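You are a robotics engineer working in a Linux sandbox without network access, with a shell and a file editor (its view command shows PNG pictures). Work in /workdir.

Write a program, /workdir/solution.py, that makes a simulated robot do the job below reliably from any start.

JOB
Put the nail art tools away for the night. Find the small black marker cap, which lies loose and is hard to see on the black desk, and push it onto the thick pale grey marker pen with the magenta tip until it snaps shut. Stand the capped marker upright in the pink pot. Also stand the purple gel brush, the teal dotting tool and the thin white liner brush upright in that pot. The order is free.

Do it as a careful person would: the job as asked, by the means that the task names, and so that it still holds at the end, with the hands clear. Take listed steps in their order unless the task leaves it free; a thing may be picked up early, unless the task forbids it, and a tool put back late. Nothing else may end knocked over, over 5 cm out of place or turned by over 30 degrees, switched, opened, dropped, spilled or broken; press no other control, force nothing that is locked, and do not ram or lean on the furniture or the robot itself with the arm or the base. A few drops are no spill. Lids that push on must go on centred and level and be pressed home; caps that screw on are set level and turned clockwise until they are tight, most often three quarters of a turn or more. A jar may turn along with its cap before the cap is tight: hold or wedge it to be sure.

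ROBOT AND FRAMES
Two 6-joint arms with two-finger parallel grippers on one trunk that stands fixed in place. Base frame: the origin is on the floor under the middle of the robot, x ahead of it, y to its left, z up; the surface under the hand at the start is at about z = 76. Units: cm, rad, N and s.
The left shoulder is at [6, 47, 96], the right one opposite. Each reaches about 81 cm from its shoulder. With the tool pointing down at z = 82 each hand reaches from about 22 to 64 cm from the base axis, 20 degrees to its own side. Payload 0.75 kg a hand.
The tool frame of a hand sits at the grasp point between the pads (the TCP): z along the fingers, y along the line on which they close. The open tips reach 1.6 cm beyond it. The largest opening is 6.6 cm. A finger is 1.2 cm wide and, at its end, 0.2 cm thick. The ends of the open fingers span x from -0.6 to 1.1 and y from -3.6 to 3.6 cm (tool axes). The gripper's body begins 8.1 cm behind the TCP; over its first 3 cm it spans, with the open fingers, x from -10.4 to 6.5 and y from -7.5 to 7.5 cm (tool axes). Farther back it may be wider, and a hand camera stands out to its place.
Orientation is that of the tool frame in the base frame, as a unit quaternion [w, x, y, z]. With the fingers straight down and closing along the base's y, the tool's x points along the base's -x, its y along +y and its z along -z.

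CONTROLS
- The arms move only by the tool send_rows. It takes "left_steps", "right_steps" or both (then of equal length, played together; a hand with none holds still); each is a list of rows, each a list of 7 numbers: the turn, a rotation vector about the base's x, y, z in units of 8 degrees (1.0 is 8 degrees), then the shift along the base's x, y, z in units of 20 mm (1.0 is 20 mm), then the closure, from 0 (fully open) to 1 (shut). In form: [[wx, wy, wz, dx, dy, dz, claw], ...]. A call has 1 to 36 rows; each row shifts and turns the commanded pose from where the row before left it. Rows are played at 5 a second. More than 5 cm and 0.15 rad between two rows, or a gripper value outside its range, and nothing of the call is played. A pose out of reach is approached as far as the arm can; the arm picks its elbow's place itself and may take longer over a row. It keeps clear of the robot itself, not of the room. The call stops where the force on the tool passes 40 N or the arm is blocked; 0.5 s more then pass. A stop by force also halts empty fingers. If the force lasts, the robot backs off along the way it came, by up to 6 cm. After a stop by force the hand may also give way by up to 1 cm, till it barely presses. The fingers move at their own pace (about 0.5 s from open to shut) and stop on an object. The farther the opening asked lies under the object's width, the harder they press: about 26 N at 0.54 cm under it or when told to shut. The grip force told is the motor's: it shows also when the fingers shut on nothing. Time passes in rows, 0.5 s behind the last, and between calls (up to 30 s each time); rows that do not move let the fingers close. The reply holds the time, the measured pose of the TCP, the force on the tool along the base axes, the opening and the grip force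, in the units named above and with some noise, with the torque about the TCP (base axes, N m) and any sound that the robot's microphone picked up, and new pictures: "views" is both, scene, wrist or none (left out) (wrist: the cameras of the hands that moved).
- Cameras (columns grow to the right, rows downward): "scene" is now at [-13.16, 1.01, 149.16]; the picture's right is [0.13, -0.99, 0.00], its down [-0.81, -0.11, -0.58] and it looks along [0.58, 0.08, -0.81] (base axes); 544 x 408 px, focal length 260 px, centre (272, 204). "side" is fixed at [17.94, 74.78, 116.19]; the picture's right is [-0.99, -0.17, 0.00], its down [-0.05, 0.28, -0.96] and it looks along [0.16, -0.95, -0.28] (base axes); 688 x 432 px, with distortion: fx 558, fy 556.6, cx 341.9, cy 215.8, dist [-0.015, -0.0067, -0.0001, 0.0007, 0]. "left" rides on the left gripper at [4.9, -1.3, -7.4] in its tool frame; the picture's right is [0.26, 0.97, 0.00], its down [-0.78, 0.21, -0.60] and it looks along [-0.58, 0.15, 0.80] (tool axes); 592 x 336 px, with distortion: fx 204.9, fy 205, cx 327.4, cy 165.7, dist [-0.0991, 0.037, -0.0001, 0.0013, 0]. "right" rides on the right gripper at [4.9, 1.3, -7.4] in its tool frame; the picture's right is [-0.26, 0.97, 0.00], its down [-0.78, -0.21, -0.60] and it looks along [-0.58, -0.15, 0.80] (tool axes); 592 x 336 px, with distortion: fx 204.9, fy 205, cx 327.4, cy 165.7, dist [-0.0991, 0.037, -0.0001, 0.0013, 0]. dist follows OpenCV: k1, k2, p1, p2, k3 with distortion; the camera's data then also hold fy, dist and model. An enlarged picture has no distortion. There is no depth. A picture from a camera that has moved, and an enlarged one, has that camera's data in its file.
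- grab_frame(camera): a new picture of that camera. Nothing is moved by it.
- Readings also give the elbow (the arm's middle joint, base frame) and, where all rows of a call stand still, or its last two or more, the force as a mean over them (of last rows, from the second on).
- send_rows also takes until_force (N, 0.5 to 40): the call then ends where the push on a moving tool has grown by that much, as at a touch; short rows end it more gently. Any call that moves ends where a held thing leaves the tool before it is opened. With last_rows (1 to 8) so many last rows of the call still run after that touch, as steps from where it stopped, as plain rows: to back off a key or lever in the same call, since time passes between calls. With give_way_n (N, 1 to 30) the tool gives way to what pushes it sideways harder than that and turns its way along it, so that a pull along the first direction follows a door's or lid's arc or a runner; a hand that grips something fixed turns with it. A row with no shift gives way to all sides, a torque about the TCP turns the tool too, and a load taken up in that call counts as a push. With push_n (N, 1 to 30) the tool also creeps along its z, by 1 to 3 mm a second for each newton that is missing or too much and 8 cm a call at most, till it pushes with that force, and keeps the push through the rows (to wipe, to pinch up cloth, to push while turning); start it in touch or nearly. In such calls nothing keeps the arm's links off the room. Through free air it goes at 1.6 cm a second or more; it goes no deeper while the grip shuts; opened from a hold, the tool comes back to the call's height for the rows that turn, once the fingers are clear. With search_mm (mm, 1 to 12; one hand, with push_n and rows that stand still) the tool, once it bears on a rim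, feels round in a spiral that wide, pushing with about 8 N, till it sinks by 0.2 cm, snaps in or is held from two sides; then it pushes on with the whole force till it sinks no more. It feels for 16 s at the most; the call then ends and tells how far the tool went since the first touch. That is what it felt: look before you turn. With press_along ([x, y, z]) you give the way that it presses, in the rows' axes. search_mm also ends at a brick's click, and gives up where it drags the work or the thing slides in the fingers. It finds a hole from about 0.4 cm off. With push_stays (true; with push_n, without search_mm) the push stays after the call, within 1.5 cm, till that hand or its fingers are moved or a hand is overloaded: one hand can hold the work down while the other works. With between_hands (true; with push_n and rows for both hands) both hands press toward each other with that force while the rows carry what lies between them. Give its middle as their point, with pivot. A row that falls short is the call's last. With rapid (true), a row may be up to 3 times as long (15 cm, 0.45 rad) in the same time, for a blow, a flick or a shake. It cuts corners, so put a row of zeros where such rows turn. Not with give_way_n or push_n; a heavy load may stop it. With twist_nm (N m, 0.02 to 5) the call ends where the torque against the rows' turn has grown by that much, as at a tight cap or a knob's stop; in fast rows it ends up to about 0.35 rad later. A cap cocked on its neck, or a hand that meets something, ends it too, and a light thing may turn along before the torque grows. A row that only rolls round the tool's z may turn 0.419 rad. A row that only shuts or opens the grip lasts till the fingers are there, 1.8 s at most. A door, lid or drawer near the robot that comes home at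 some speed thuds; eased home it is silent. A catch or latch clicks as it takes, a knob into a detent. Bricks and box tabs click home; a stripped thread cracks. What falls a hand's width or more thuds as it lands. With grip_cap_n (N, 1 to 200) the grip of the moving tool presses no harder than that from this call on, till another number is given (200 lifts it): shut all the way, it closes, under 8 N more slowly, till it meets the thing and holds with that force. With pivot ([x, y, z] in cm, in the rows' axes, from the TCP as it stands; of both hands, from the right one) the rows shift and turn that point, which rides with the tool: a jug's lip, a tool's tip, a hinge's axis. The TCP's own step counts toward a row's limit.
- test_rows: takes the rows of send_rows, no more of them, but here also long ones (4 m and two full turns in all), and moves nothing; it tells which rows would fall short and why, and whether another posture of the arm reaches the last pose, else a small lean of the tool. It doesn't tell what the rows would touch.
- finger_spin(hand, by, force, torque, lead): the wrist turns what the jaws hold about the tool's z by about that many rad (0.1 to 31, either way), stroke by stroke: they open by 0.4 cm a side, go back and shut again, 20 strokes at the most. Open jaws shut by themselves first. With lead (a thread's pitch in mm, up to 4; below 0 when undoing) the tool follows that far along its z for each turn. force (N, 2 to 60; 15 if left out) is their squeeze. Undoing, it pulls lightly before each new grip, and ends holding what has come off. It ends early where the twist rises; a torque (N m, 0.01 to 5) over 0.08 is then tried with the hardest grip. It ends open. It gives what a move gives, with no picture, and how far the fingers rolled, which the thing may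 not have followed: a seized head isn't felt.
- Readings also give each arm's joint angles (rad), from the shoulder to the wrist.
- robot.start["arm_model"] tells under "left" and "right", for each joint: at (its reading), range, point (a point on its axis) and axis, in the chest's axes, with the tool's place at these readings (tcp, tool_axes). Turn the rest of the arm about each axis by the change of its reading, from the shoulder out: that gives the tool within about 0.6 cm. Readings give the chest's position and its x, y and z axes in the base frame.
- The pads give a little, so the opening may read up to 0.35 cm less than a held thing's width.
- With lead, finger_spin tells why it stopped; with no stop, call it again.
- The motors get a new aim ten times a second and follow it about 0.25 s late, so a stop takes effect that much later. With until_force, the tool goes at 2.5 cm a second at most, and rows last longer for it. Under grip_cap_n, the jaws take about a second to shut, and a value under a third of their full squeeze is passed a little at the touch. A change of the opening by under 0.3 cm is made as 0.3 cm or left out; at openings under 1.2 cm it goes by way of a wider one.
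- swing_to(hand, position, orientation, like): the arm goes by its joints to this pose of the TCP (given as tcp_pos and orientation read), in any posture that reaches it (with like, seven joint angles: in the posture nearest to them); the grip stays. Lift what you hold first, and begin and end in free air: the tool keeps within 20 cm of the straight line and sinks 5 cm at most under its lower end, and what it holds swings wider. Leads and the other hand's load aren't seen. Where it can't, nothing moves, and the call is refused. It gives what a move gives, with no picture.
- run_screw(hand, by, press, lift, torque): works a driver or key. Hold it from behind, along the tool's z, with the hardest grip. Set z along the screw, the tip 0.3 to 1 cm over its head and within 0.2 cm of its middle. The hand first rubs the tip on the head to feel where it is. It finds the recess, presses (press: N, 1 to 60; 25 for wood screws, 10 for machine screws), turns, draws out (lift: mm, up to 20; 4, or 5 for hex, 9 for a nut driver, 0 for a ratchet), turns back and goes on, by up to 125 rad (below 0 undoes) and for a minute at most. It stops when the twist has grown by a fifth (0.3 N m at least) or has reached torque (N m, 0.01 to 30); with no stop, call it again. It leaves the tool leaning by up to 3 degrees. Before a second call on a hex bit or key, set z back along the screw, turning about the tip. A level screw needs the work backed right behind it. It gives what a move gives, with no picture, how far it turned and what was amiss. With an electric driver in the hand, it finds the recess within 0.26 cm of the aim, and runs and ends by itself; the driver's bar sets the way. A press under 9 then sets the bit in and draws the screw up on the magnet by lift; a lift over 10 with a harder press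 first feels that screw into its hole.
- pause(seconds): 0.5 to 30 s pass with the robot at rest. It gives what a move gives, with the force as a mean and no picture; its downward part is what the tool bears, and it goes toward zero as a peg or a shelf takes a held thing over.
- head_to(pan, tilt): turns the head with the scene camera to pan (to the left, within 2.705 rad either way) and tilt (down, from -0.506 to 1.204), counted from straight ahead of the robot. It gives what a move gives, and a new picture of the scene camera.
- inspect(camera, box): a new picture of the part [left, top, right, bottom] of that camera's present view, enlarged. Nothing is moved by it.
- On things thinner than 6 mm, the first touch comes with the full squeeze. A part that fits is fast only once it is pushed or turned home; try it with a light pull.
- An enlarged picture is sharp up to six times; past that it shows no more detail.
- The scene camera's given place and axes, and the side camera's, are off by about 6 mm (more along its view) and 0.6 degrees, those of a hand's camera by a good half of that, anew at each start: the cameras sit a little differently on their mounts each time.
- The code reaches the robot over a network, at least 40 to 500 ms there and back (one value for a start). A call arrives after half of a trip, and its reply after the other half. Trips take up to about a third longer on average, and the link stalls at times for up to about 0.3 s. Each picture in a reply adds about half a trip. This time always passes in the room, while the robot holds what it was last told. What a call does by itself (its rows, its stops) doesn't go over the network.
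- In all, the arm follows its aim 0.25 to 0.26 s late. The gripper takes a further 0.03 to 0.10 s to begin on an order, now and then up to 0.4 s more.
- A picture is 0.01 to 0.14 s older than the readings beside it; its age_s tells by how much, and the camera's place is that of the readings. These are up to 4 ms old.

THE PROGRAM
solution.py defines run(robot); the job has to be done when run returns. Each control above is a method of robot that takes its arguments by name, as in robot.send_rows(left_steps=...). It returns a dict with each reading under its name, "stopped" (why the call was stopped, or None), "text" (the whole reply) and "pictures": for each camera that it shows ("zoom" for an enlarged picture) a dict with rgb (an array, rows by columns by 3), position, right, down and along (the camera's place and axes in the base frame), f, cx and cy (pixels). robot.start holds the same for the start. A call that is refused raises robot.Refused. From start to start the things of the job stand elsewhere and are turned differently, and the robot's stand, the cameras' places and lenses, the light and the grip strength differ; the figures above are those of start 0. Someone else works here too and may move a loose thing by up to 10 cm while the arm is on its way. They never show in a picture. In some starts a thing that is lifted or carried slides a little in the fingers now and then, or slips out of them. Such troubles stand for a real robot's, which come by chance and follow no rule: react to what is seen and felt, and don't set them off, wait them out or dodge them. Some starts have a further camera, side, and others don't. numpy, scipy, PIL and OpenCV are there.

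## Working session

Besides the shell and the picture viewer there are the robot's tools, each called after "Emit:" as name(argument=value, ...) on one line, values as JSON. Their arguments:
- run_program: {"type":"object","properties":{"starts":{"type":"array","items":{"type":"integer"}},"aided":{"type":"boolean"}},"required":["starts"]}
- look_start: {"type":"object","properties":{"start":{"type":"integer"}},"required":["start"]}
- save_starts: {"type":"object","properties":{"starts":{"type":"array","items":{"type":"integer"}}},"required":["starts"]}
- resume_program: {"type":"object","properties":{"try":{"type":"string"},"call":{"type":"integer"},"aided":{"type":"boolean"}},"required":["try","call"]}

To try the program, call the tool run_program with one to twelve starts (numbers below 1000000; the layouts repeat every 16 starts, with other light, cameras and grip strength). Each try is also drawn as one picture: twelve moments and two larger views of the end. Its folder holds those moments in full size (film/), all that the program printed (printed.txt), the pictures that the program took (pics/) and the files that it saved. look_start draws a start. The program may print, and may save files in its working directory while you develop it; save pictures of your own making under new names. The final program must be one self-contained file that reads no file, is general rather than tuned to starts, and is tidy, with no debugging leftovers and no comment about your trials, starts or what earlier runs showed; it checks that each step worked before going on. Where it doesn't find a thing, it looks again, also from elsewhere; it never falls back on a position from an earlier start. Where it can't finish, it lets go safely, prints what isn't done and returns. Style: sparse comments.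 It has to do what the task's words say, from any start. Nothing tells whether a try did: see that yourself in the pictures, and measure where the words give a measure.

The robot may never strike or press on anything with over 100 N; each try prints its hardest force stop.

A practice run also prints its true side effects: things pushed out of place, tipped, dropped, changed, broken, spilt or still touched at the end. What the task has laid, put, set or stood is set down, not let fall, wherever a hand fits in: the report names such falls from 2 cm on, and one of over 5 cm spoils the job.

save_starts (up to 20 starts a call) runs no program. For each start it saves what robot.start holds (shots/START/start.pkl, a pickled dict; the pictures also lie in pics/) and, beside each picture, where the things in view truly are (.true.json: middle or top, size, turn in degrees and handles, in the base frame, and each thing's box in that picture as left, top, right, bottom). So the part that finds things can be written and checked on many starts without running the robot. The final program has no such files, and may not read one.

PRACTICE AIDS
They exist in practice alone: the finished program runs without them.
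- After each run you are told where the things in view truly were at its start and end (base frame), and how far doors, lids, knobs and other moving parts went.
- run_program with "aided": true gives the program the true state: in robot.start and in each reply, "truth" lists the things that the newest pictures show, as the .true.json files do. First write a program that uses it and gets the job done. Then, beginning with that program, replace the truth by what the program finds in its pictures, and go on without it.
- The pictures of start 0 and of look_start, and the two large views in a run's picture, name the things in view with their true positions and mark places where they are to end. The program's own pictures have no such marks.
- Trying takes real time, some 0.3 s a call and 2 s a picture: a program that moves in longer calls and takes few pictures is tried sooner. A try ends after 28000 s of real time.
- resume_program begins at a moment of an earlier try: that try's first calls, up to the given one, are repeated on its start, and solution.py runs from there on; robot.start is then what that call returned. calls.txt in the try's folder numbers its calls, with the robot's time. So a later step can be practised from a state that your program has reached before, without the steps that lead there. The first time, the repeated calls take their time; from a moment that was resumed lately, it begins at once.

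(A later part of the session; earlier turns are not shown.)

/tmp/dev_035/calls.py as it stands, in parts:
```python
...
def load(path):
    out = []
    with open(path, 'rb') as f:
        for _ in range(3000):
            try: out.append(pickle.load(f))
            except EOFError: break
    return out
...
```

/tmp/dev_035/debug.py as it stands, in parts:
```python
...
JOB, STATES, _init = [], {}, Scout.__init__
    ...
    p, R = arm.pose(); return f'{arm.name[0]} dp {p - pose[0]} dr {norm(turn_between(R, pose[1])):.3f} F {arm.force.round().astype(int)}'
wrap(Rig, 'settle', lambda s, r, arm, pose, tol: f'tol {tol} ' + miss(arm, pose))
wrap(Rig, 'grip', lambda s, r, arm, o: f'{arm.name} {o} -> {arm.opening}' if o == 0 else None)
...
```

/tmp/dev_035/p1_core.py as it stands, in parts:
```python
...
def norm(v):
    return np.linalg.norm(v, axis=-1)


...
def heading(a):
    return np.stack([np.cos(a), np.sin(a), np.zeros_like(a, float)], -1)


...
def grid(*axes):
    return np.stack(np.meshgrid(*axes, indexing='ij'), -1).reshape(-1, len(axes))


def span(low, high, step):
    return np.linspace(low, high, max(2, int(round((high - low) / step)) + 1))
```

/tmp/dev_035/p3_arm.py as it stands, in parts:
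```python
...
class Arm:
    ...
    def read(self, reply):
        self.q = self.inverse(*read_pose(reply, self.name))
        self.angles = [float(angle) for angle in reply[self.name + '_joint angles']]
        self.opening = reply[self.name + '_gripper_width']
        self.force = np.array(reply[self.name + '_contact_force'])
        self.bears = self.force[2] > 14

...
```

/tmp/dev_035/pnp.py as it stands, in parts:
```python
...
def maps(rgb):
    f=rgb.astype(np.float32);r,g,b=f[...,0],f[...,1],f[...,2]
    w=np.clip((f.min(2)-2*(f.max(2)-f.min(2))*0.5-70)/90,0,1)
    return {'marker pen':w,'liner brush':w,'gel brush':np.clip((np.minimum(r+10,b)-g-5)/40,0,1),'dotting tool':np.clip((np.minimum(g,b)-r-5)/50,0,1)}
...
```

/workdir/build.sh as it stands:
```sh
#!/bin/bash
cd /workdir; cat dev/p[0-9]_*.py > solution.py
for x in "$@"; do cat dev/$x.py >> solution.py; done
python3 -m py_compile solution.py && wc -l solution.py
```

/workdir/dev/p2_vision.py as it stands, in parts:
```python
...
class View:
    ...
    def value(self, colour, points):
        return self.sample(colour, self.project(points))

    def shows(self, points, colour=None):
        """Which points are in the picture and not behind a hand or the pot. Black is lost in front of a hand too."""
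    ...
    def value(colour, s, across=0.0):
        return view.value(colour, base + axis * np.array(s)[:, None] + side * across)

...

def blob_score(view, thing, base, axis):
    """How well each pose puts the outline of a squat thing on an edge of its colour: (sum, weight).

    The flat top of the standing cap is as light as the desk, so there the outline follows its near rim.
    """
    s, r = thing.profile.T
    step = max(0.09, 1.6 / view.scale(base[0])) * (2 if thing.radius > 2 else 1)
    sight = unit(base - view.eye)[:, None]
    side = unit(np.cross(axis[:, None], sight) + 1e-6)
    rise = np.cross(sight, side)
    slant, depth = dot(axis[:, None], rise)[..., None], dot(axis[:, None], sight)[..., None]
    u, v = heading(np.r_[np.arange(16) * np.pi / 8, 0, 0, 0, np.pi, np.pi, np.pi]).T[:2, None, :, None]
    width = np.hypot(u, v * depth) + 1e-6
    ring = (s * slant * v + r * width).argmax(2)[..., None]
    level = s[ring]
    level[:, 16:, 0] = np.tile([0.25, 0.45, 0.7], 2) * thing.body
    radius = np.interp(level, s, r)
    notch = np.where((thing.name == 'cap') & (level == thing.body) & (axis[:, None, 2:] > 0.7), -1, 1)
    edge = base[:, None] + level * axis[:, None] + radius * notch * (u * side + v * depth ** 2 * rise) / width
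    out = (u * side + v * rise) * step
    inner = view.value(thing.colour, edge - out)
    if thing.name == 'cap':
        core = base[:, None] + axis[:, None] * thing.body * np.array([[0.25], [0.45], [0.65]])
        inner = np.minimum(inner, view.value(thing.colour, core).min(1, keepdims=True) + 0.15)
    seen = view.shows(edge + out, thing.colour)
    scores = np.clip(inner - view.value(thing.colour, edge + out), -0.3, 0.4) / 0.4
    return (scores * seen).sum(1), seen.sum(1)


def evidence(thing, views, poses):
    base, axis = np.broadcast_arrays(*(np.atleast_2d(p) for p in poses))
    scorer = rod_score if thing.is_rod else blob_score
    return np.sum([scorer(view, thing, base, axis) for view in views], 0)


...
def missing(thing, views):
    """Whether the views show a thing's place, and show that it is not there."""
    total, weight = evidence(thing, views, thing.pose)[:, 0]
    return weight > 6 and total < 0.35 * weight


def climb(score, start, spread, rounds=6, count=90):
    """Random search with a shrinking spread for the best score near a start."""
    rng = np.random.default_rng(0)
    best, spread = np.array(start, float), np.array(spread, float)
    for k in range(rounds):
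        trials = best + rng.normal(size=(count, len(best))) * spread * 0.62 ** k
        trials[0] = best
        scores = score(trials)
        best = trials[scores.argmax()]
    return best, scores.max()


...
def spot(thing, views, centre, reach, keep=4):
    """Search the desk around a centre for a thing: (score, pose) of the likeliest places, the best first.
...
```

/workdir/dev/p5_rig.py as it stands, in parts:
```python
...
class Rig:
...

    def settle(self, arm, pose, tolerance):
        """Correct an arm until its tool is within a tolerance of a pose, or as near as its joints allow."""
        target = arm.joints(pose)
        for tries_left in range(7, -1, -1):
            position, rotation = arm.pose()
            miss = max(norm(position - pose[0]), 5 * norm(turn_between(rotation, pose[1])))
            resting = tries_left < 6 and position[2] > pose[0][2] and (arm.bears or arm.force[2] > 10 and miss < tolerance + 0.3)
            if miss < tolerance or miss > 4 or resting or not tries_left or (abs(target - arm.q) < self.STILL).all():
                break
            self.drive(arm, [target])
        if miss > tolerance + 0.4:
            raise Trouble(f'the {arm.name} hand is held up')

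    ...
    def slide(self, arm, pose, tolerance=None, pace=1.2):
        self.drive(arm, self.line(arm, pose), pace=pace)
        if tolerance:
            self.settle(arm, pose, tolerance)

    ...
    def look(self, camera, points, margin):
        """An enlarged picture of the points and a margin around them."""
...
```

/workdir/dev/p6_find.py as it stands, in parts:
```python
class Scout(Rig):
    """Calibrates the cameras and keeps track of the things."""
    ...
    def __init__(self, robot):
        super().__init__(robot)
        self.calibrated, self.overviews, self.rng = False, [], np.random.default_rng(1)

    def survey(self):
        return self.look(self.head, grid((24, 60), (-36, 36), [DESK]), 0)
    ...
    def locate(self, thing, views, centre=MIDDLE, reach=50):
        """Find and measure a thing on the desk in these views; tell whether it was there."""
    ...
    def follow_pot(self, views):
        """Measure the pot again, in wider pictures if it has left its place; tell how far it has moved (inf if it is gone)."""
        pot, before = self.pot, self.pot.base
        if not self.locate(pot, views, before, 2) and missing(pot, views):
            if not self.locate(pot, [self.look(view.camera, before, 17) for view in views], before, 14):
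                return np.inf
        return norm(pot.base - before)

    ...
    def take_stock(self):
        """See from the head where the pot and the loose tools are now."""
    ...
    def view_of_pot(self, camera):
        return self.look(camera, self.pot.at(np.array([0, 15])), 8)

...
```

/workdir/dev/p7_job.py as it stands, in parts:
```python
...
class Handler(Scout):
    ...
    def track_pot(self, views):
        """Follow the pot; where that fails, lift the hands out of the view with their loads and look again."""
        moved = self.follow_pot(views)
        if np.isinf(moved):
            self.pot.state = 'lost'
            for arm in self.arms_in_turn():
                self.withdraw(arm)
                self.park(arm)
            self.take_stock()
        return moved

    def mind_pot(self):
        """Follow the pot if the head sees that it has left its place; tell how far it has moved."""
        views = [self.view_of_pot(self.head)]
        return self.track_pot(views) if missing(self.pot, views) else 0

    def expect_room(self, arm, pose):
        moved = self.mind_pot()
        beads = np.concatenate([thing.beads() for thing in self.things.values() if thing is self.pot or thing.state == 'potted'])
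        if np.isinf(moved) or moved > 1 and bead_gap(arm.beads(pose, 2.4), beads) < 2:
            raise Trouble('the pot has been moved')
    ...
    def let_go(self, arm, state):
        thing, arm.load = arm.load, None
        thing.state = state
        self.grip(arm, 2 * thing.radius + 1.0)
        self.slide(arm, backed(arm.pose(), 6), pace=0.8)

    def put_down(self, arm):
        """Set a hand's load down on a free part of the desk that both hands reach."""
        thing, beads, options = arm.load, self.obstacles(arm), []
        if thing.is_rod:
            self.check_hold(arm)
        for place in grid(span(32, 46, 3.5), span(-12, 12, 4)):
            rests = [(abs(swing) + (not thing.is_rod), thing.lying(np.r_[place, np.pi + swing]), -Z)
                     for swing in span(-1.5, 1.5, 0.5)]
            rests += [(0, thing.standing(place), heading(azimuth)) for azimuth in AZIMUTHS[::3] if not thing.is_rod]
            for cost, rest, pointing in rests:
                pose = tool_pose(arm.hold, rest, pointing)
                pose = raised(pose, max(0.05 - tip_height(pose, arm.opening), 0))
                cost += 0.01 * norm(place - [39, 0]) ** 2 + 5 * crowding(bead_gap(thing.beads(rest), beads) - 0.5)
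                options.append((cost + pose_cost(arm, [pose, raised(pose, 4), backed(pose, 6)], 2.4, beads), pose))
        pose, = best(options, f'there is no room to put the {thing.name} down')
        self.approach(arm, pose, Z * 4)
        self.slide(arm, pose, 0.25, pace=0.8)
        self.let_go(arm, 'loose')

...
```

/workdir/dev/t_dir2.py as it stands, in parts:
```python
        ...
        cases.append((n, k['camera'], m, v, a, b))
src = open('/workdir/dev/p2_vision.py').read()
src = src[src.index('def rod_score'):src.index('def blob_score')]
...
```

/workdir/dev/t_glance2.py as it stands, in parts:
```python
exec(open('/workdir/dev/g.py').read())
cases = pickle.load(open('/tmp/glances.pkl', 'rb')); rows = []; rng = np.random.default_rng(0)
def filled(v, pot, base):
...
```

View /workdir/v/m.png

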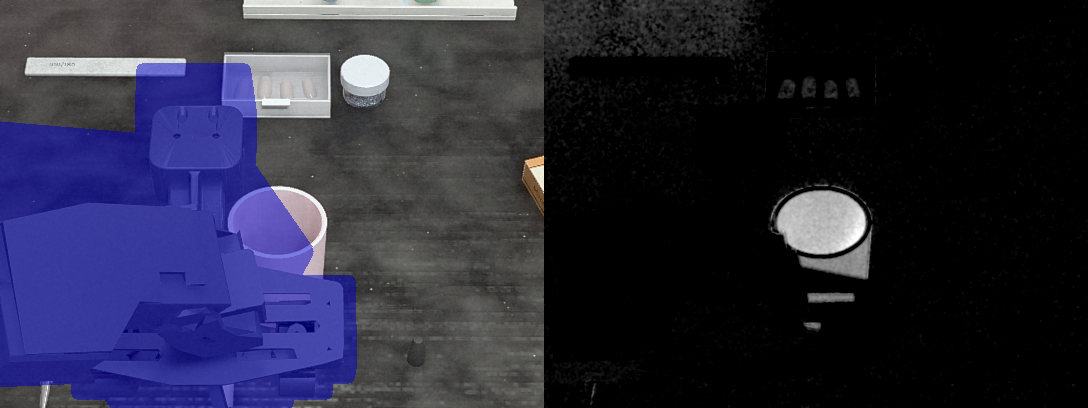

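```bash
cd /workdir && python3 - <<'EOF'
import sys; sys.path.insert(0,'dev'); from ed import *
sub('p2_vision.py', '''    The flat top of the standing cap is as light as the desk, so there the outline follows its near rim.
''', '''    The flat top of the standing cap is as light as the desk, so there the outline follows its near rim.
    The pot's rim is too pale to count as pink, so there the colour is also sought beyond it.
''')
sub('p2_vision.py', '''.min(1, keepdims=True) + 0.15)
''', '''.min(1, keepdims=True) + 0.15)
    else:
        inner = np.maximum(inner, view.value(thing.colour, edge - out / step * 0.55) * (level[..., 0] == thing.body))
''')
sub('p2_vision.py', '''def climb(score''', '''def vacated(pot, views):
    """Whether the views show a fair part of the space that the pot took up, and little of that is pink."""
    offsets = grid(span(-2.4, 2.4, 0.8), span(-2.4, 2.4, 0.8), span(0.5, 7, 1.3))
    points = pot.base + offsets[norm(offsets[:, :2]) < 2.5]
    pink = np.concatenate([view.value('pink', points)[view.shows(points, 'pink')] > 0.3 for view in views])
    return len(pink) > 0.15 * len(points) and pink.mean() < 0.5


def climb(score''')
EOF
cat > dev/t_glance3.py <<'EOF'
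exec(open('/workdir/dev/g.py').read())
new_blob = blob_score
src = open('/tmp/dev_035/p2_vision.py').read(); exec(src[src.index('def blob_score'):src.index('def evidence')]); old_blob = blob_score
cases = pickle.load(open('/tmp/glances.pkl', 'rb')); rng = np.random.default_rng(0); rows = []; errs = []
for i, (name, n, v, pot) in enumerate(cases):
    v.maps['pink'] = v.maps['pink'].astype(np.float32); v.depth = v.depth.astype(np.float32)
    true = pot.base; shift = heading(rng.uniform(0, 6.3)) * rng.uniform(4, 8); row = []; err = []
    for blob_score in (old_blob, new_blob):
        pot.base = true; total, weight = evidence(pot, [v], pot.pose)[:, 0]
        row += [total / max(weight, 1) if weight > 6 else 1, missing(pot, [v]), vacated(pot, [v])]
        pot.base = true + shift; row += [missing(pot, [v]), vacated(pot, [v])]
        if i % 3 == 0:
            f = spot(pot, [v], true[:2], 2, 1); err += [f[0][0], norm(f[0][1][0] - true)] if f else [0, 0]
    rows.append(row + [weight]); v.maps = v.depth = None
    if err: errs.append(err)
rows, errs = np.array(rows, float), np.array(errs)
for label, k, e in (('old', 0, 0), ('new', 5, 2)):
    ok = errs[:, e] > 0.55
    print(label, 'ratio pct', np.percentile(rows[:, k], [0, 1, 5, 25]), 'false missing', rows[:, k + 1].sum(), 'false vacated', rows[:, k + 2].sum(),
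          '| shifted: missing', rows[:, k + 3].mean().round(2), 'vacated', rows[:, k + 4].mean().round(2), 'both', (rows[:, k + 3] * rows[:, k + 4]).mean().round(2),
          '| located', ok.mean().round(2), 'err', np.percentile(errs[ok, e + 1], [50, 90, 99, 100]))
EOF
timeout 560 python3 dev/t_glance3.py
```

```text
old ratio pct [0.02 0.29 0.5  0.68] false missing 11.0 false vacated 0.0 | shifted: missing 0.87 vacated 0.75 both 0.75 | located 0.75 err [0.22 0.49 0.66 0.69]
new ratio pct [0.15 0.42 0.75 0.89] false missing 6.0 false vacated 0.0 | shifted: missing 0.87 vacated 0.75 both 0.75 | located 0.75 err [0.11 0.32 0.55 0.57]
```

```bash
cd /workdir && rm /tmp/glances.pkl && python3 - <<'EOF'
import sys; sys.path.insert(0,'dev'); from ed import *
sub('p6_find.py', '''            if not self.locate(pot, [self.look(view.camera, before, 17) for view in views], before, 14):
                return np.inf
''', '''            wider = [self.look(view.camera, before, 17) for view in views]
            if not self.locate(pot, wider, before, 14) and vacated(pot, views):
                return np.inf
''')
sub('p6_find.py', "self.calibrated, self.overviews, self.rng = False, [], np.random.default_rng(1)\n", "self.calibrated, self.overviews, self.rng = False, [], np.random.default_rng(1)\n        self.false_alarms = 0\n")
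sub('p7_job.py', '''        moved = self.follow_pot(views)
        if np.isinf(moved):''', '''        before = self.pot.base
        moved = self.follow_pot(views)
        if np.isinf(moved):''')
sub('p7_job.py', '''            self.take_stock()
        return moved
''', '''            self.take_stock()
            self.false_alarms += norm(self.pot.base - before) < 1
        return moved
''')
sub('p7_job.py', '''        views = [self.view_of_pot(self.head)]
        return self.track_pot(views) if missing(self.pot, views) else 0
''', '''        views = [self.view_of_pot(self.head)]
        if not missing(self.pot, views):
            return 0
        if self.false_alarms < 2:
            return self.track_pot(views)
        return np.nan_to_num(self.follow_pot(views), posinf=0)
''')
sub('p7_job.py', '''        """Follow the pot if the head sees that it has left its place; tell how far it has moved."""''', '''        """Follow the pot if the head sees that it has left its place; tell how far it has moved.

        After two false alarms, only seeing the pot somewhere else counts.
        """''')
sub('p5_rig.py', "def settle(self, arm, pose, tolerance):", "def settle(self, arm, pose, tolerance, slack=0.4):")
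sub('p5_rig.py', "if miss > tolerance + 0.4:", "if miss > tolerance + slack:")
sub('p7_job.py', '''        self.slide(arm, pose, 0.25, pace=0.8)
        self.let_go(arm, 'loose')''', '''        self.slide(arm, pose, pace=0.8)
        self.settle(arm, pose, 0.25, slack=1.5)
        self.let_go(arm, 'loose')''')
sub('debug.py', "lambda s, r, arm, pose, tol: f'tol", "lambda s, r, arm, pose, tol, **k: f'tol")
EOF
cat > dev/blind.py <<'EOF'

# ================= development only: with the left hand out and loaded, the head never sees the pot
_missing, _vacated, _locate = missing, vacated, Scout.locate
def blind(views): return JOB[0].arms[0].load and abs(JOB[0].arms[0].q - JOB[0].arms[0].home).max() > .3 and len(views) == 1 and views[0].camera is JOB[0].head
def missing(thing, views): return thing.name == 'pot' and blind(views) or _missing(thing, views)
def vacated(thing, views): return blind(views) or _vacated(thing, views)
Scout.locate = lambda s, thing, views, *a: not (thing.name == 'pot' and blind(views)) and _locate(s, thing, views, *a)
EOF
./build.sh state debug blind
```

```text
1966 solution.py
```

Emit:
run_program(starts=[2015], aided=true)

```text
start 2015: the program ran to its end; ended at 482 s after 313 calls; force stops 0; side effects: none; picture: runs/046_start2015/film.png
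truly, at the start (base frame, cm): marker pen middle [39.1, 5.0, 76.6], turned -90.0 degrees; brush pot middle [50.8, 1.5, 79.8], turned 176.0 degrees; gel brush middle [30.9, 13.0, 76.4], turned -90.0 degrees; dotting tool middle [30.7, -9.0, 76.4], turned -90.0 degrees; liner brush middle [45.7, 17.0, 76.4], turned -90.0 degrees; marker cap middle [45.0, -8.0, 77.1], turned -90.0 degrees
truly, at the end (base frame, cm): marker pen middle [52.8, 1.3, 82.3], turned 106.0 degrees; brush pot middle [50.8, 1.5, 79.8], turned 176.0 degrees; gel brush middle [51.9, 3.7, 83.3], turned -2.0 degrees; dotting tool middle [51.4, -1.0, 83.5], turned 7.0 degrees; liner brush middle [48.3, 1.7, 83.5], turned -58.0 degrees; gel polish bottle middle [54.5, -47.7, 78.0], turned -46.0 degrees; gel polish box lid middle [61.4, -25.8, 77.9], turned to -0.0 degrees (shut 0.0, open 150.0); swatch stick middle [57.0, -47.9, 76.2], turned -64.0 degrees; gel polish box middle [61.6, -25.7, 76.9], turned -72.0 degrees; marker cap middle [54.1, 1.3, 87.5], turned 12.0 degrees; brush cap middle [56.6, -53.6, 76.8], turned 16.0 degrees
truly, parts that move: gel polish box lid turns from 0 (shut) to 150 (open) degrees: -0 at the start, -0 to -0 on the way, -0 at the end; nail tip case lid turns from 0 (shut) to 115 (open) degrees: -0 at the start, -0 to -0 on the way, -0 at the end
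Setback: the pot has been moved.
Setback: the pot has been moved.
The liner brush was let go inside the pot, but is hidden there.
The marker is capped and all four tools stand in the pot.
```

```bash
cd /workdir && ./build.sh state debug; grep -nE "track_pot|mind_pot|TROUBLE|put_down|Error|Traceback" runs/046_start2015/dev.txt | cut -c1-110 | head -30
```

```text
1959 solution.py
31:[61-65] t147 c0 track_pot inf
32:[60-65] t147 c0 mind_pot inf
39:[72-76] t160 c0 track_pot inf
40:[71-76] t160 c0 mind_pot inf
41:[65-76] put_down TROUBLE the pot has been moved
48:[76-87] t174 c1 put_down left
```

```bash
cd /workdir && cat build.sh && ls dev && wc -l dev/p[0-9]_*.py && ls runs | tail -5
```

```text
#!/bin/bash
cd /workdir; cat dev/p[0-9]_*.py > solution.py
for x in "$@"; do cat dev/$x.py >> solution.py; done
python3 -m py_compile solution.py && wc -l solution.py
base0.py
blind.py
calls.py
capdata.py
capset.py
debug.py
doubt.py
ed.py
exp.py
exp2.py
exp3.py
exp4.py
expbase.py
fitm.py
g.py
holdset.py
log.sh
lose.py
mock.py
mock0.py
p1_core.py
p2_vision.py
p3_arm.py
p4_cal.py
p5_rig.py
p6_find.py
p7_job.py
picmap.py
pnp.py
probe.py
replay.py
short.py
sol_023.py
state.py
t_87.py
t_cal.py
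t_cap.py
t_clear.py
t_detect.py
t_dir.py
t_dir2.py
t_drop.py
t_gap.py
t_glance.py
t_glance2.py
t_glance3.py
t_holds.py
t_pot.py
t_potmiss.py
t_probe.py
t_release.py
t_slots.py
t_touch.py
   81 dev/p1_core.py
  554 dev/p2_vision.py
  222 dev/p3_arm.py
   48 dev/p4_cal.py
  201 dev/p5_rig.py
  207 dev/p6_find.py
  514 dev/p7_job.py
 1827 total
044_start2021
044_start2022
044_start2023
045_start2015
046_start2015
```

```bash
cd /workdir && ./build.sh && wc solution.py && md5sum solution.py && awk 'length>130' solution.py | wc -l && python -c "import ast;ast.parse(open('solution.py').read())" && sed -n 1,400p solution.py
```

```text
1827 solution.py
 1827 10848 87685 solution.py
d97ac2135206b4ec228aff89482b985a  solution.py
0
"""Cap the marker and stand it, with the three thin nail art tools, in the pink pot.

Lengths are in cm, angles in rad, poses are (position, rotation matrix) in the base frame.
"""
import contextlib
import functools
import itertools

import cv2
import numpy as np
from scipy import ndimage
from scipy.optimize import least_squares
from scipy.spatial.transform import Rotation

DESK = 76.0
STAND_EDGE, STAND_TOP = 18.3, 84.5
DESK_AREA = ((20.0, 64.0), (-42.0, 42.0))
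X, Y, Z = np.eye(3)
SIDES = ('left', 'right')


class Trouble(Exception):
    """A step did not work out."""


# ---------------------------------------------------------------- geometry

def norm(v):
    return np.linalg.norm(v, axis=-1)


def unit(v):
    v = np.asarray(v, float)
    return v / np.maximum(norm(v), 1e-9)[..., None]


def dot(a, b):
    return (a * b).sum(-1)


def turn(vector):
    return Rotation.from_rotvec(vector).as_matrix()


def turn_between(a, b):
    return Rotation.from_matrix(b @ a.T).as_rotvec()


def about_z(a):
    c, s = np.cos(a), np.sin(a)
    return np.array([[c, -s, 0], [s, c, 0], [0, 0, 1.0]])


def about_y(a):
    c, s = np.cos(a), np.sin(a)
    return np.array([[c, 0, s], [0, 1.0, 0], [-s, 0, c]])


def heading(a):
    return np.stack([np.cos(a), np.sin(a), np.zeros_like(a, float)], -1)


def bearing(v):
    return np.arctan2(v[..., 1], v[..., 0])


def frame(z, x):
    """Rotation with the given z axis and its x axis as near to x as can be."""
    z = unit(z)
    y = unit(np.cross(z, x))
    return np.stack([np.cross(y, z), y, z], 1)


def grid(*axes):
    return np.stack(np.meshgrid(*axes, indexing='ij'), -1).reshape(-1, len(axes))


def span(low, high, step):
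    return np.linspace(low, high, max(2, int(round((high - low) / step)) + 1))


# ---------------------------------------------------------------- things

class Thing:
    """A solid of revolution: radius over the distance from its base, and where it was last seen."""

    def __init__(self, name, colour, profile, length=None, tip=None):
        self.name, self.colour, self.tip = name, colour, tip
        self.profile = np.array(profile, float)
        self.body = self.profile[-1, 0]
        self.length = length or self.body
        self.radius = self.profile[:, 1].max()
        self.is_rod = self.length > 10
        self.base = self.axis = None
        self.state, self.misses = 'lost', 0

    @property
    def pose(self):
        return self.base, self.axis

    @pose.setter
    def pose(self, pose):
        self.base, self.axis = pose

    def at(self, s):
        return self.base + np.multiply.outer(s, self.axis)

    def beads(self, pose=None):
        """Spheres (x, y, z, radius) that stand for it where clearances are reckoned."""
        base, axis = pose or self.pose
        if self.radius > 2:
            ring = heading(np.arange(20) * np.pi / 10) * (self.radius - 0.2)
            points = np.concatenate([base + ring + Z * h for h in span(0.3, self.length - 0.25, 1.2)])
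            return np.c_[points, np.full(len(points), 0.25)]
        s = span(0.3, self.length - 0.2, 0.6)
        return np.c_[base + np.outer(s, axis), np.interp(s, *self.profile.T, right=0.6 if self.tip == 'black' else 0.3)]

    def lying(self, x):
        """Poses on the desk from the middle's x, y and the heading."""
        axis = heading(x[..., 2])
        return x * [1, 1, 0] + Z * (DESK + self.radius) - axis * self.body / 2, axis

    def standing(self, x):
        base = x[..., :1] * X + x[..., 1:2] * Y + Z * DESK
        return base, base * 0 + Z

    def on_desk(self, pose=None):
        """The way it rests on the desk, and the numbers that say where."""
        base, axis = pose or self.pose
        if abs(axis[2]) > 0.7:
            return self.standing, base[:2]
        return self.lying, np.r_[(base + axis * self.body / 2)[:2], bearing(axis)]


def make_things():
    handle = [(0, 0.2), (1.2, 0.4), (10.5, 0.4)]
    return {thing.name: thing for thing in (
        Thing('marker', 'white', [(0, 0.38), (0.3, 0.56), (10.1, 0.58)], 11.8, 'magenta'),
        Thing('gel brush', 'purple', handle, 14.2, 'tan'),
        Thing('dotting tool', 'teal', handle, 14.5),
        Thing('liner brush', 'white', handle, 14.6, 'tan'),
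        Thing('cap', 'black', [(0, 0.61), (0.8, 0.61), (1.65, 0.47), (2.2, 0.3)]),
        Thing('pot', 'pink', [(0, 3.05), (7.5, 3.3)]))}


POT_FLOOR, POT_MOUTH = 0.5, 2.9
NECK, CAP_MOUTH = 0.46, 0.58
HAIR, HAIR_ROOT = 0.09, 13.1
FULL_OPENING = 6.6
FINGERTIP = np.array([0.36, 0, 1.6])
FINGERTIP_HALF_WIDTH = 0.51
GRIPPER_BODY = [[(-2.2, 2.2), (-7.7, 7.7), (-10.5, -7.6)], [(-3.6, 3.6), (-4.5, 4.5), (-10.5, -7.6)],
                [(-11.6, -3), (-2.5, 2.5), (-15.2, -9.8)], [(-3.8, 3), (-3, 3), (-23, -10)],
                [(2, 6.7), (-3.2, 3.2), (-11, -9)], [(2, 6.7), (-3.2, 3.2), (-9, -7.2)]]


def finger_section(side, opening, z):
    depth = FINGERTIP[2] - z
    xs = FINGERTIP[0] - FINGERTIP_HALF_WIDTH - 0.4 * min(depth, 6.5), FINGERTIP[0] + FINGERTIP_HALF_WIDTH + 0.235 * depth
    ys = opening / 2 + 0.078 * depth, opening / 2 + 0.19 + 0.47 * min(depth, 6.5)
    return grid(xs, side * np.array(ys), [z])


@functools.cache
def hand_shape(opening):
    """The gripper as convex parts of eight corners each in the tool frame: ten of the fingers, then the body."""
    levels = (1.6, 0.6, -0.6, -2.2, -4.6, -7.6)
    fingers = [np.r_[finger_section(side, opening, a), finger_section(side, opening, b)]
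               for a, b in zip(levels, levels[1:]) for side in (-1, 1)]
    return np.array(fingers + [grid(*box) for box in GRIPPER_BODY])


# ---------------------------------------------------------------- pictures

HUES = {'purple': (283, 24, 0.42), 'teal': (183, 32, 0.45), 'tan': (32, 18, 0.45), 'pink': (338, 36, 0.17)}


class View:
    """An undistorted picture, placed by the present calibration of the camera that took it."""

    def __init__(self, picture, camera, blocks=(), pot=None):
        self.rgb = picture['rgb'].astype(np.float32) * camera.balance
        self.f, self.centre, self.drift = picture['f'], np.array([picture['cx'], picture['cy']]), np.zeros(2)
        self.camera, self.reading, self.pot, self.maps = camera, camera.reading(picture), pot, {}
        self.place()
        self.depth = np.full(self.rgb.shape[:2], 1e3, np.float32)
        for corners in sorted(blocks, key=lambda corners: -norm(corners.mean(0) - self.eye)):
            if ((corners - self.eye) @ self.axes[:, 2]).min() > 1:
                distance = norm(corners.mean(0) - self.eye)
                hull = cv2.convexHull(self.project(corners).astype(np.int32))
                cv2.fillConvexPoly(self.depth, hull, distance)
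                cv2.polylines(self.depth, [hull], True, distance, int(2 * self.f * camera.doubt / distance) + 1)

    def place(self):
        self.eye, self.axes = self.camera.placed(self.reading)

    def project(self, points):
        local = (points - self.eye) @ self.axes
        return self.centre + self.f * (local[..., :2] / np.maximum(local[..., 2:], 0.5) + self.drift)

    def scale(self, point):
        """Pixels to the centimetre at a point."""
        return self.f / max((point - self.eye) @ self.axes[:, 2], 0.5)

    def signal(self, colour):
        """A map that is higher on things of this colour than around them."""
        if colour not in self.maps:
            rgb = cv2.GaussianBlur(self.rgb, (0, 0), 0.8)
            high, low = rgb.max(2), rgb.min(2)
            if colour == 'black':
                value = -2.5 * np.log(ndimage.grey_opening(rgb.mean(2), 5) + 8)
            elif colour in ('white', 'rim'):
                value = np.log(np.maximum(2 * low - high, 0) + 25)
            elif colour == 'magenta':
                red, green, blue = np.moveaxis(rgb, 2, 0)
                excess = red - green - 1.5 * np.maximum(blue - red, 0) - np.maximum(green - blue, 0)
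                value = np.clip(2.2 * excess / (red + 12), 0, 1)
            else:
                hue, width, saturation = HUES[colour]
                off = (cv2.cvtColor(rgb, cv2.COLOR_RGB2HSV)[..., 0] - hue + 180) % 360 - 180
                value = np.minimum((high - low) / (high + 45) / saturation, 1) * np.clip(2 - 1.5 * abs(off) / width, 0, 1)
                value *= np.clip((high - 25) / 45, 0, 1)
            self.maps[colour] = value.astype(np.float32)
        return self.maps[colour]

    def sample(self, colour, pixels):
        return ndimage.map_coordinates(self.signal(colour), np.moveaxis(pixels[..., ::-1] - 0.5, -1, 0), order=1, mode='nearest')

    def value(self, colour, points):
        return self.sample(colour, self.project(points))

    def shows(self, points, colour=None):
        """Which points are in the picture and not behind a hand or the pot. Black is lost in front of a hand too."""
        ray = points - self.eye
        at = np.moveaxis(self.project(points)[..., ::-1] - 0.5, -1, 0)
        seen = ndimage.map_coordinates(self.depth, at, order=0) > (500 if colour == 'black' else norm(ray))
        if self.pot is not None and colour not in ('pink', 'rim'):
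            flat, offset = ray[..., :2], (self.pot.base - self.eye)[:2]
            square = dot(flat, flat) + 1e-9
            middle = flat @ offset / square
            half = middle ** 2 - (offset @ offset - self.pot.radius ** 2) / square
            for t in (middle - np.sqrt(abs(half)), middle + np.sqrt(abs(half))):
                seen &= (half < 0) | (t < 0) | (t > 1) | (self.eye[2] + t * ray[..., 2] > DESK + self.pot.length)
        return seen


def white_balance(rgb):
    """Gains that make the mostly grey room of a wide picture neutral."""
    rgb = cv2.blur(rgb.astype(np.float32), (5, 5)).reshape(-1, 3)
    rgb = rgb[(rgb.mean(1) > 25) & (rgb.max(1) < 235)]
    if len(rgb) < 500:
        return np.ones(3, np.float32)
    return np.clip(1 / np.median(rgb / rgb.mean(1, keepdims=True), 0), 0.75, 1.3).astype(np.float32)


# ---------------------------------------------------------------- finding things

def rod_score(view, rod, base, axis):
    """How well each pose puts the rod on a bar of its colour and width, with the right tip: (sum, weight)."""
    base, axis = base[:, None], axis[:, None]
    side = unit(np.cross(axis, base + axis * 5 - view.eye))
    slack = 0.15 * (axis[..., 2:] > 0.7)

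    def value(colour, s, across=0.0):
        return view.value(colour, base + axis * np.array(s)[:, None] + side * across)

    def bar(colour, s, inner, outer):
        inner, outer = np.maximum(inner - slack, 0), outer + slack
        inside = np.minimum(value(colour, s, inner), value(colour, s, -inner))
        return inside - np.maximum(value(colour, s, outer), value(colour, s, -outer))

    r, end = rod.radius, rod.body
    along = list(np.linspace(1.2, end - 0.5, 9))
    parts = [(along, bar(rod.colour, along, r - 0.2, r + 0.22)),
             ([-0.3], value(rod.colour, [0.4]) - value(rod.colour, [-0.45]))]
    if rod.name != 'marker':
        parts.append(([end + 0.9, end + 1.9], 1.5 * bar('white', [end + 0.9, end + 1.9], 0.05, 0.55)))
        if rod.colour != 'white':
            parts.append(([end + 0.3], value(rod.colour, [end - 0.5]) - value(rod.colour, [end + 0.5])))
        if rod.tip:
            parts.append(([13.5, 13.9], 2 * bar(rod.tip, [13.5, 13.9], 0, 0.5)))
    elif rod.tip == 'magenta':
        neck = end + np.linspace(0.3, 0.9, 5)
        parts.append((neck, 1.5 * bar(rod.tip, neck, 0.1, 0.8)))
    else:
        parts.append(([end + 0.3], value('white', [end - 0.5]) - value('white', [end + 0.5])))
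        cap = end + np.array([0.6, 0.9, 1.2, 1.5])
        steps = [np.median(value('black', cap, 0.3 * k) - value('black', cap, 0.8 * k), 1, keepdims=True) for k in (-1, 1)]
        parts.append((cap[1:], (0.5 * np.abs(steps).sum(0) - 0.1).repeat(3, 1)))
    stations = np.concatenate([s for s, _ in parts])
    seen = view.shows(base + axis * stations[:, None])
    scores = np.clip(np.concatenate([v for _, v in parts], 1), -0.2, 0.55) / 0.55
    return (scores * seen).sum(1), seen.sum(1)


def blob_score(view, thing, base, axis):
    """How well each pose puts the outline of a squat thing on an edge of its colour: (sum, weight).

    The flat top of the standing cap is as light as the desk, so there the outline follows its near rim.
    The pot's rim is too pale to count as pink, so there the colour is also sought beyond it.
    """
    s, r = thing.profile.T
    step = max(0.09, 1.6 / view.scale(base[0])) * (2 if thing.radius > 2 else 1)
    sight = unit(base - view.eye)[:, None]
    side = unit(np.cross(axis[:, None], sight) + 1e-6)
    rise = np.cross(sight, side)
    slant, depth = dot(axis[:, None], rise)[..., None], dot(axis[:, None], sight)[..., None]
    u, v = heading(np.r_[np.arange(16) * np.pi / 8, 0, 0, 0, np.pi, np.pi, np.pi]).T[:2, None, :, None]
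    width = np.hypot(u, v * depth) + 1e-6
    ring = (s * slant * v + r * width).argmax(2)[..., None]
    level = s[ring]
    level[:, 16:, 0] = np.tile([0.25, 0.45, 0.7], 2) * thing.body
    radius = np.interp(level, s, r)
    notch = np.where((thing.name == 'cap') & (level == thing.body) & (axis[:, None, 2:] > 0.7), -1, 1)
    edge = base[:, None] + level * axis[:, None] + radius * notch * (u * side + v * depth ** 2 * rise) / width
    out = (u * side + v * rise) * step
    inner = view.value(thing.colour, edge - out)
    if thing.name == 'cap':
        core = base[:, None] + axis[:, None] * thing.body * np.array([[0.25], [0.45], [0.65]])
        inner = np.minimum(inner, view.value(thing.colour, core).min(1, keepdims=True) + 0.15)
    else:
        inner = np.maximum(inner, view.value(thing.colour, edge - out / step * 0.55) * (level[..., 0] == thing.body))
    seen = view.shows(edge + out, thing.colour)
    scores = np.clip(inner - view.value(thing.colour, edge + out), -0.3, 0.4) / 0.4
    return (scores * seen).sum(1), seen.sum(1)


def evidence(thing, views, poses):
    base, axis = np.broadcast_arrays(*(np.atleast_2d(p) for p in poses))
    scorer = rod_score if thing.is_rod else blob_score
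    return np.sum([scorer(view, thing, base, axis) for view in views], 0)


def match(thing, views, poses):
    """Score of each pose, 1 at best; poses that are mostly hidden score low."""
    total, weight = evidence(thing, views, poses)
    return total / np.maximum(weight + len(views) ** 0.5, (9 if thing.is_rod else 17) * len(views) ** 0.5)


def missing(thing, views):
    """Whether the views show a thing's place, and show that it is not there."""
    total, weight = evidence(thing, views, thing.pose)[:, 0]
    return weight > 6 and total < 0.35 * weight


def vacated(pot, views):
    """Whether the views show a fair part of the space that the pot took up, and little of that is pink."""
    offsets = grid(span(-2.4, 2.4, 0.8), span(-2.4, 2.4, 0.8), span(0.5, 7, 1.3))
    points = pot.base + offsets[norm(offsets[:, :2]) < 2.5]
    pink = np.concatenate([view.value('pink', points)[view.shows(points, 'pink')] > 0.3 for view in views])
    return len(pink) > 0.15 * len(points) and pink.mean() < 0.5


def climb(score, start, spread, rounds=6, count=90):
    """Random search with a shrinking spread for the best score near a start."""
    rng = np.random.default_rng(0)
    best, spread = np.array(start, float), np.array(spread, float)
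    for k in range(rounds):
        trials = best + rng.normal(size=(count, len(best))) * spread * 0.62 ** k
        trials[0] = best
        scores = score(trials)
        best = trials[scores.argmax()]
    return best, scores.max()


def search(thing, views, family, trials, spread, keep=4, penalty=lambda x: 0):
    """The best distinct poses of a family, as (score, numbers), the best first."""
    def score(x):
        return match(thing, views, family(x)) - penalty(x)

    if not len(trials):
        return []
    scores = np.concatenate([score(part) for part in np.array_split(trials, len(trials) // 4000 + 1)])
    found = []
    for _ in range(keep):
        start = trials[scores.argmax()]
        x, value = climb(score, start, spread)
        found.append((value, x))
        scores[norm((trials - start) / spread) < 6] = -9
    return sorted(found, key=lambda item: -item[0])


def desk_trials(thing, views, centre, reach, lying):
    """Poses worth trying on the desk around a centre: those at the spots that look most like the thing."""
    step = 0.2 if thing.length < 3 else 0.3
    around = thing.radius * 1.3 + 0.6
    xs, ys = (span(max(c - reach, low) - around, min(c + reach, high) + around, step)
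              for c, (low, high) in zip(centre, DESK_AREA))
    points = grid(xs, ys, [DESK + (thing.radius if lying else thing.body * 0.35)])
    ring = (heading(np.arange(12) * np.pi / 6)[:, :2] * around / step).round().astype(int)
    total, count = 0, 0.5
    for view in views:
        seen = view.shows(points, thing.colour).reshape(len(xs), -1)
        value = ndimage.uniform_filter(view.value(thing.colour, points).reshape(seen.shape), 3 if step < 0.3 else 1)
        rises = [np.clip(value - np.roll(value, shift, (0, 1)), -0.5, 0.4) * np.roll(seen, shift, (0, 1)) for shift in ring]
        total, count = total + np.mean(rises, 0) * seen, count + seen
    rim = ring.max()
    contrast = np.pad((total / count)[rim:-rim, rim:-rim], rim)
    contrast = (contrast * (ndimage.maximum_filter(contrast, 3) - contrast < 0.04)).ravel()
    best = np.argsort(-contrast)[:400]
```

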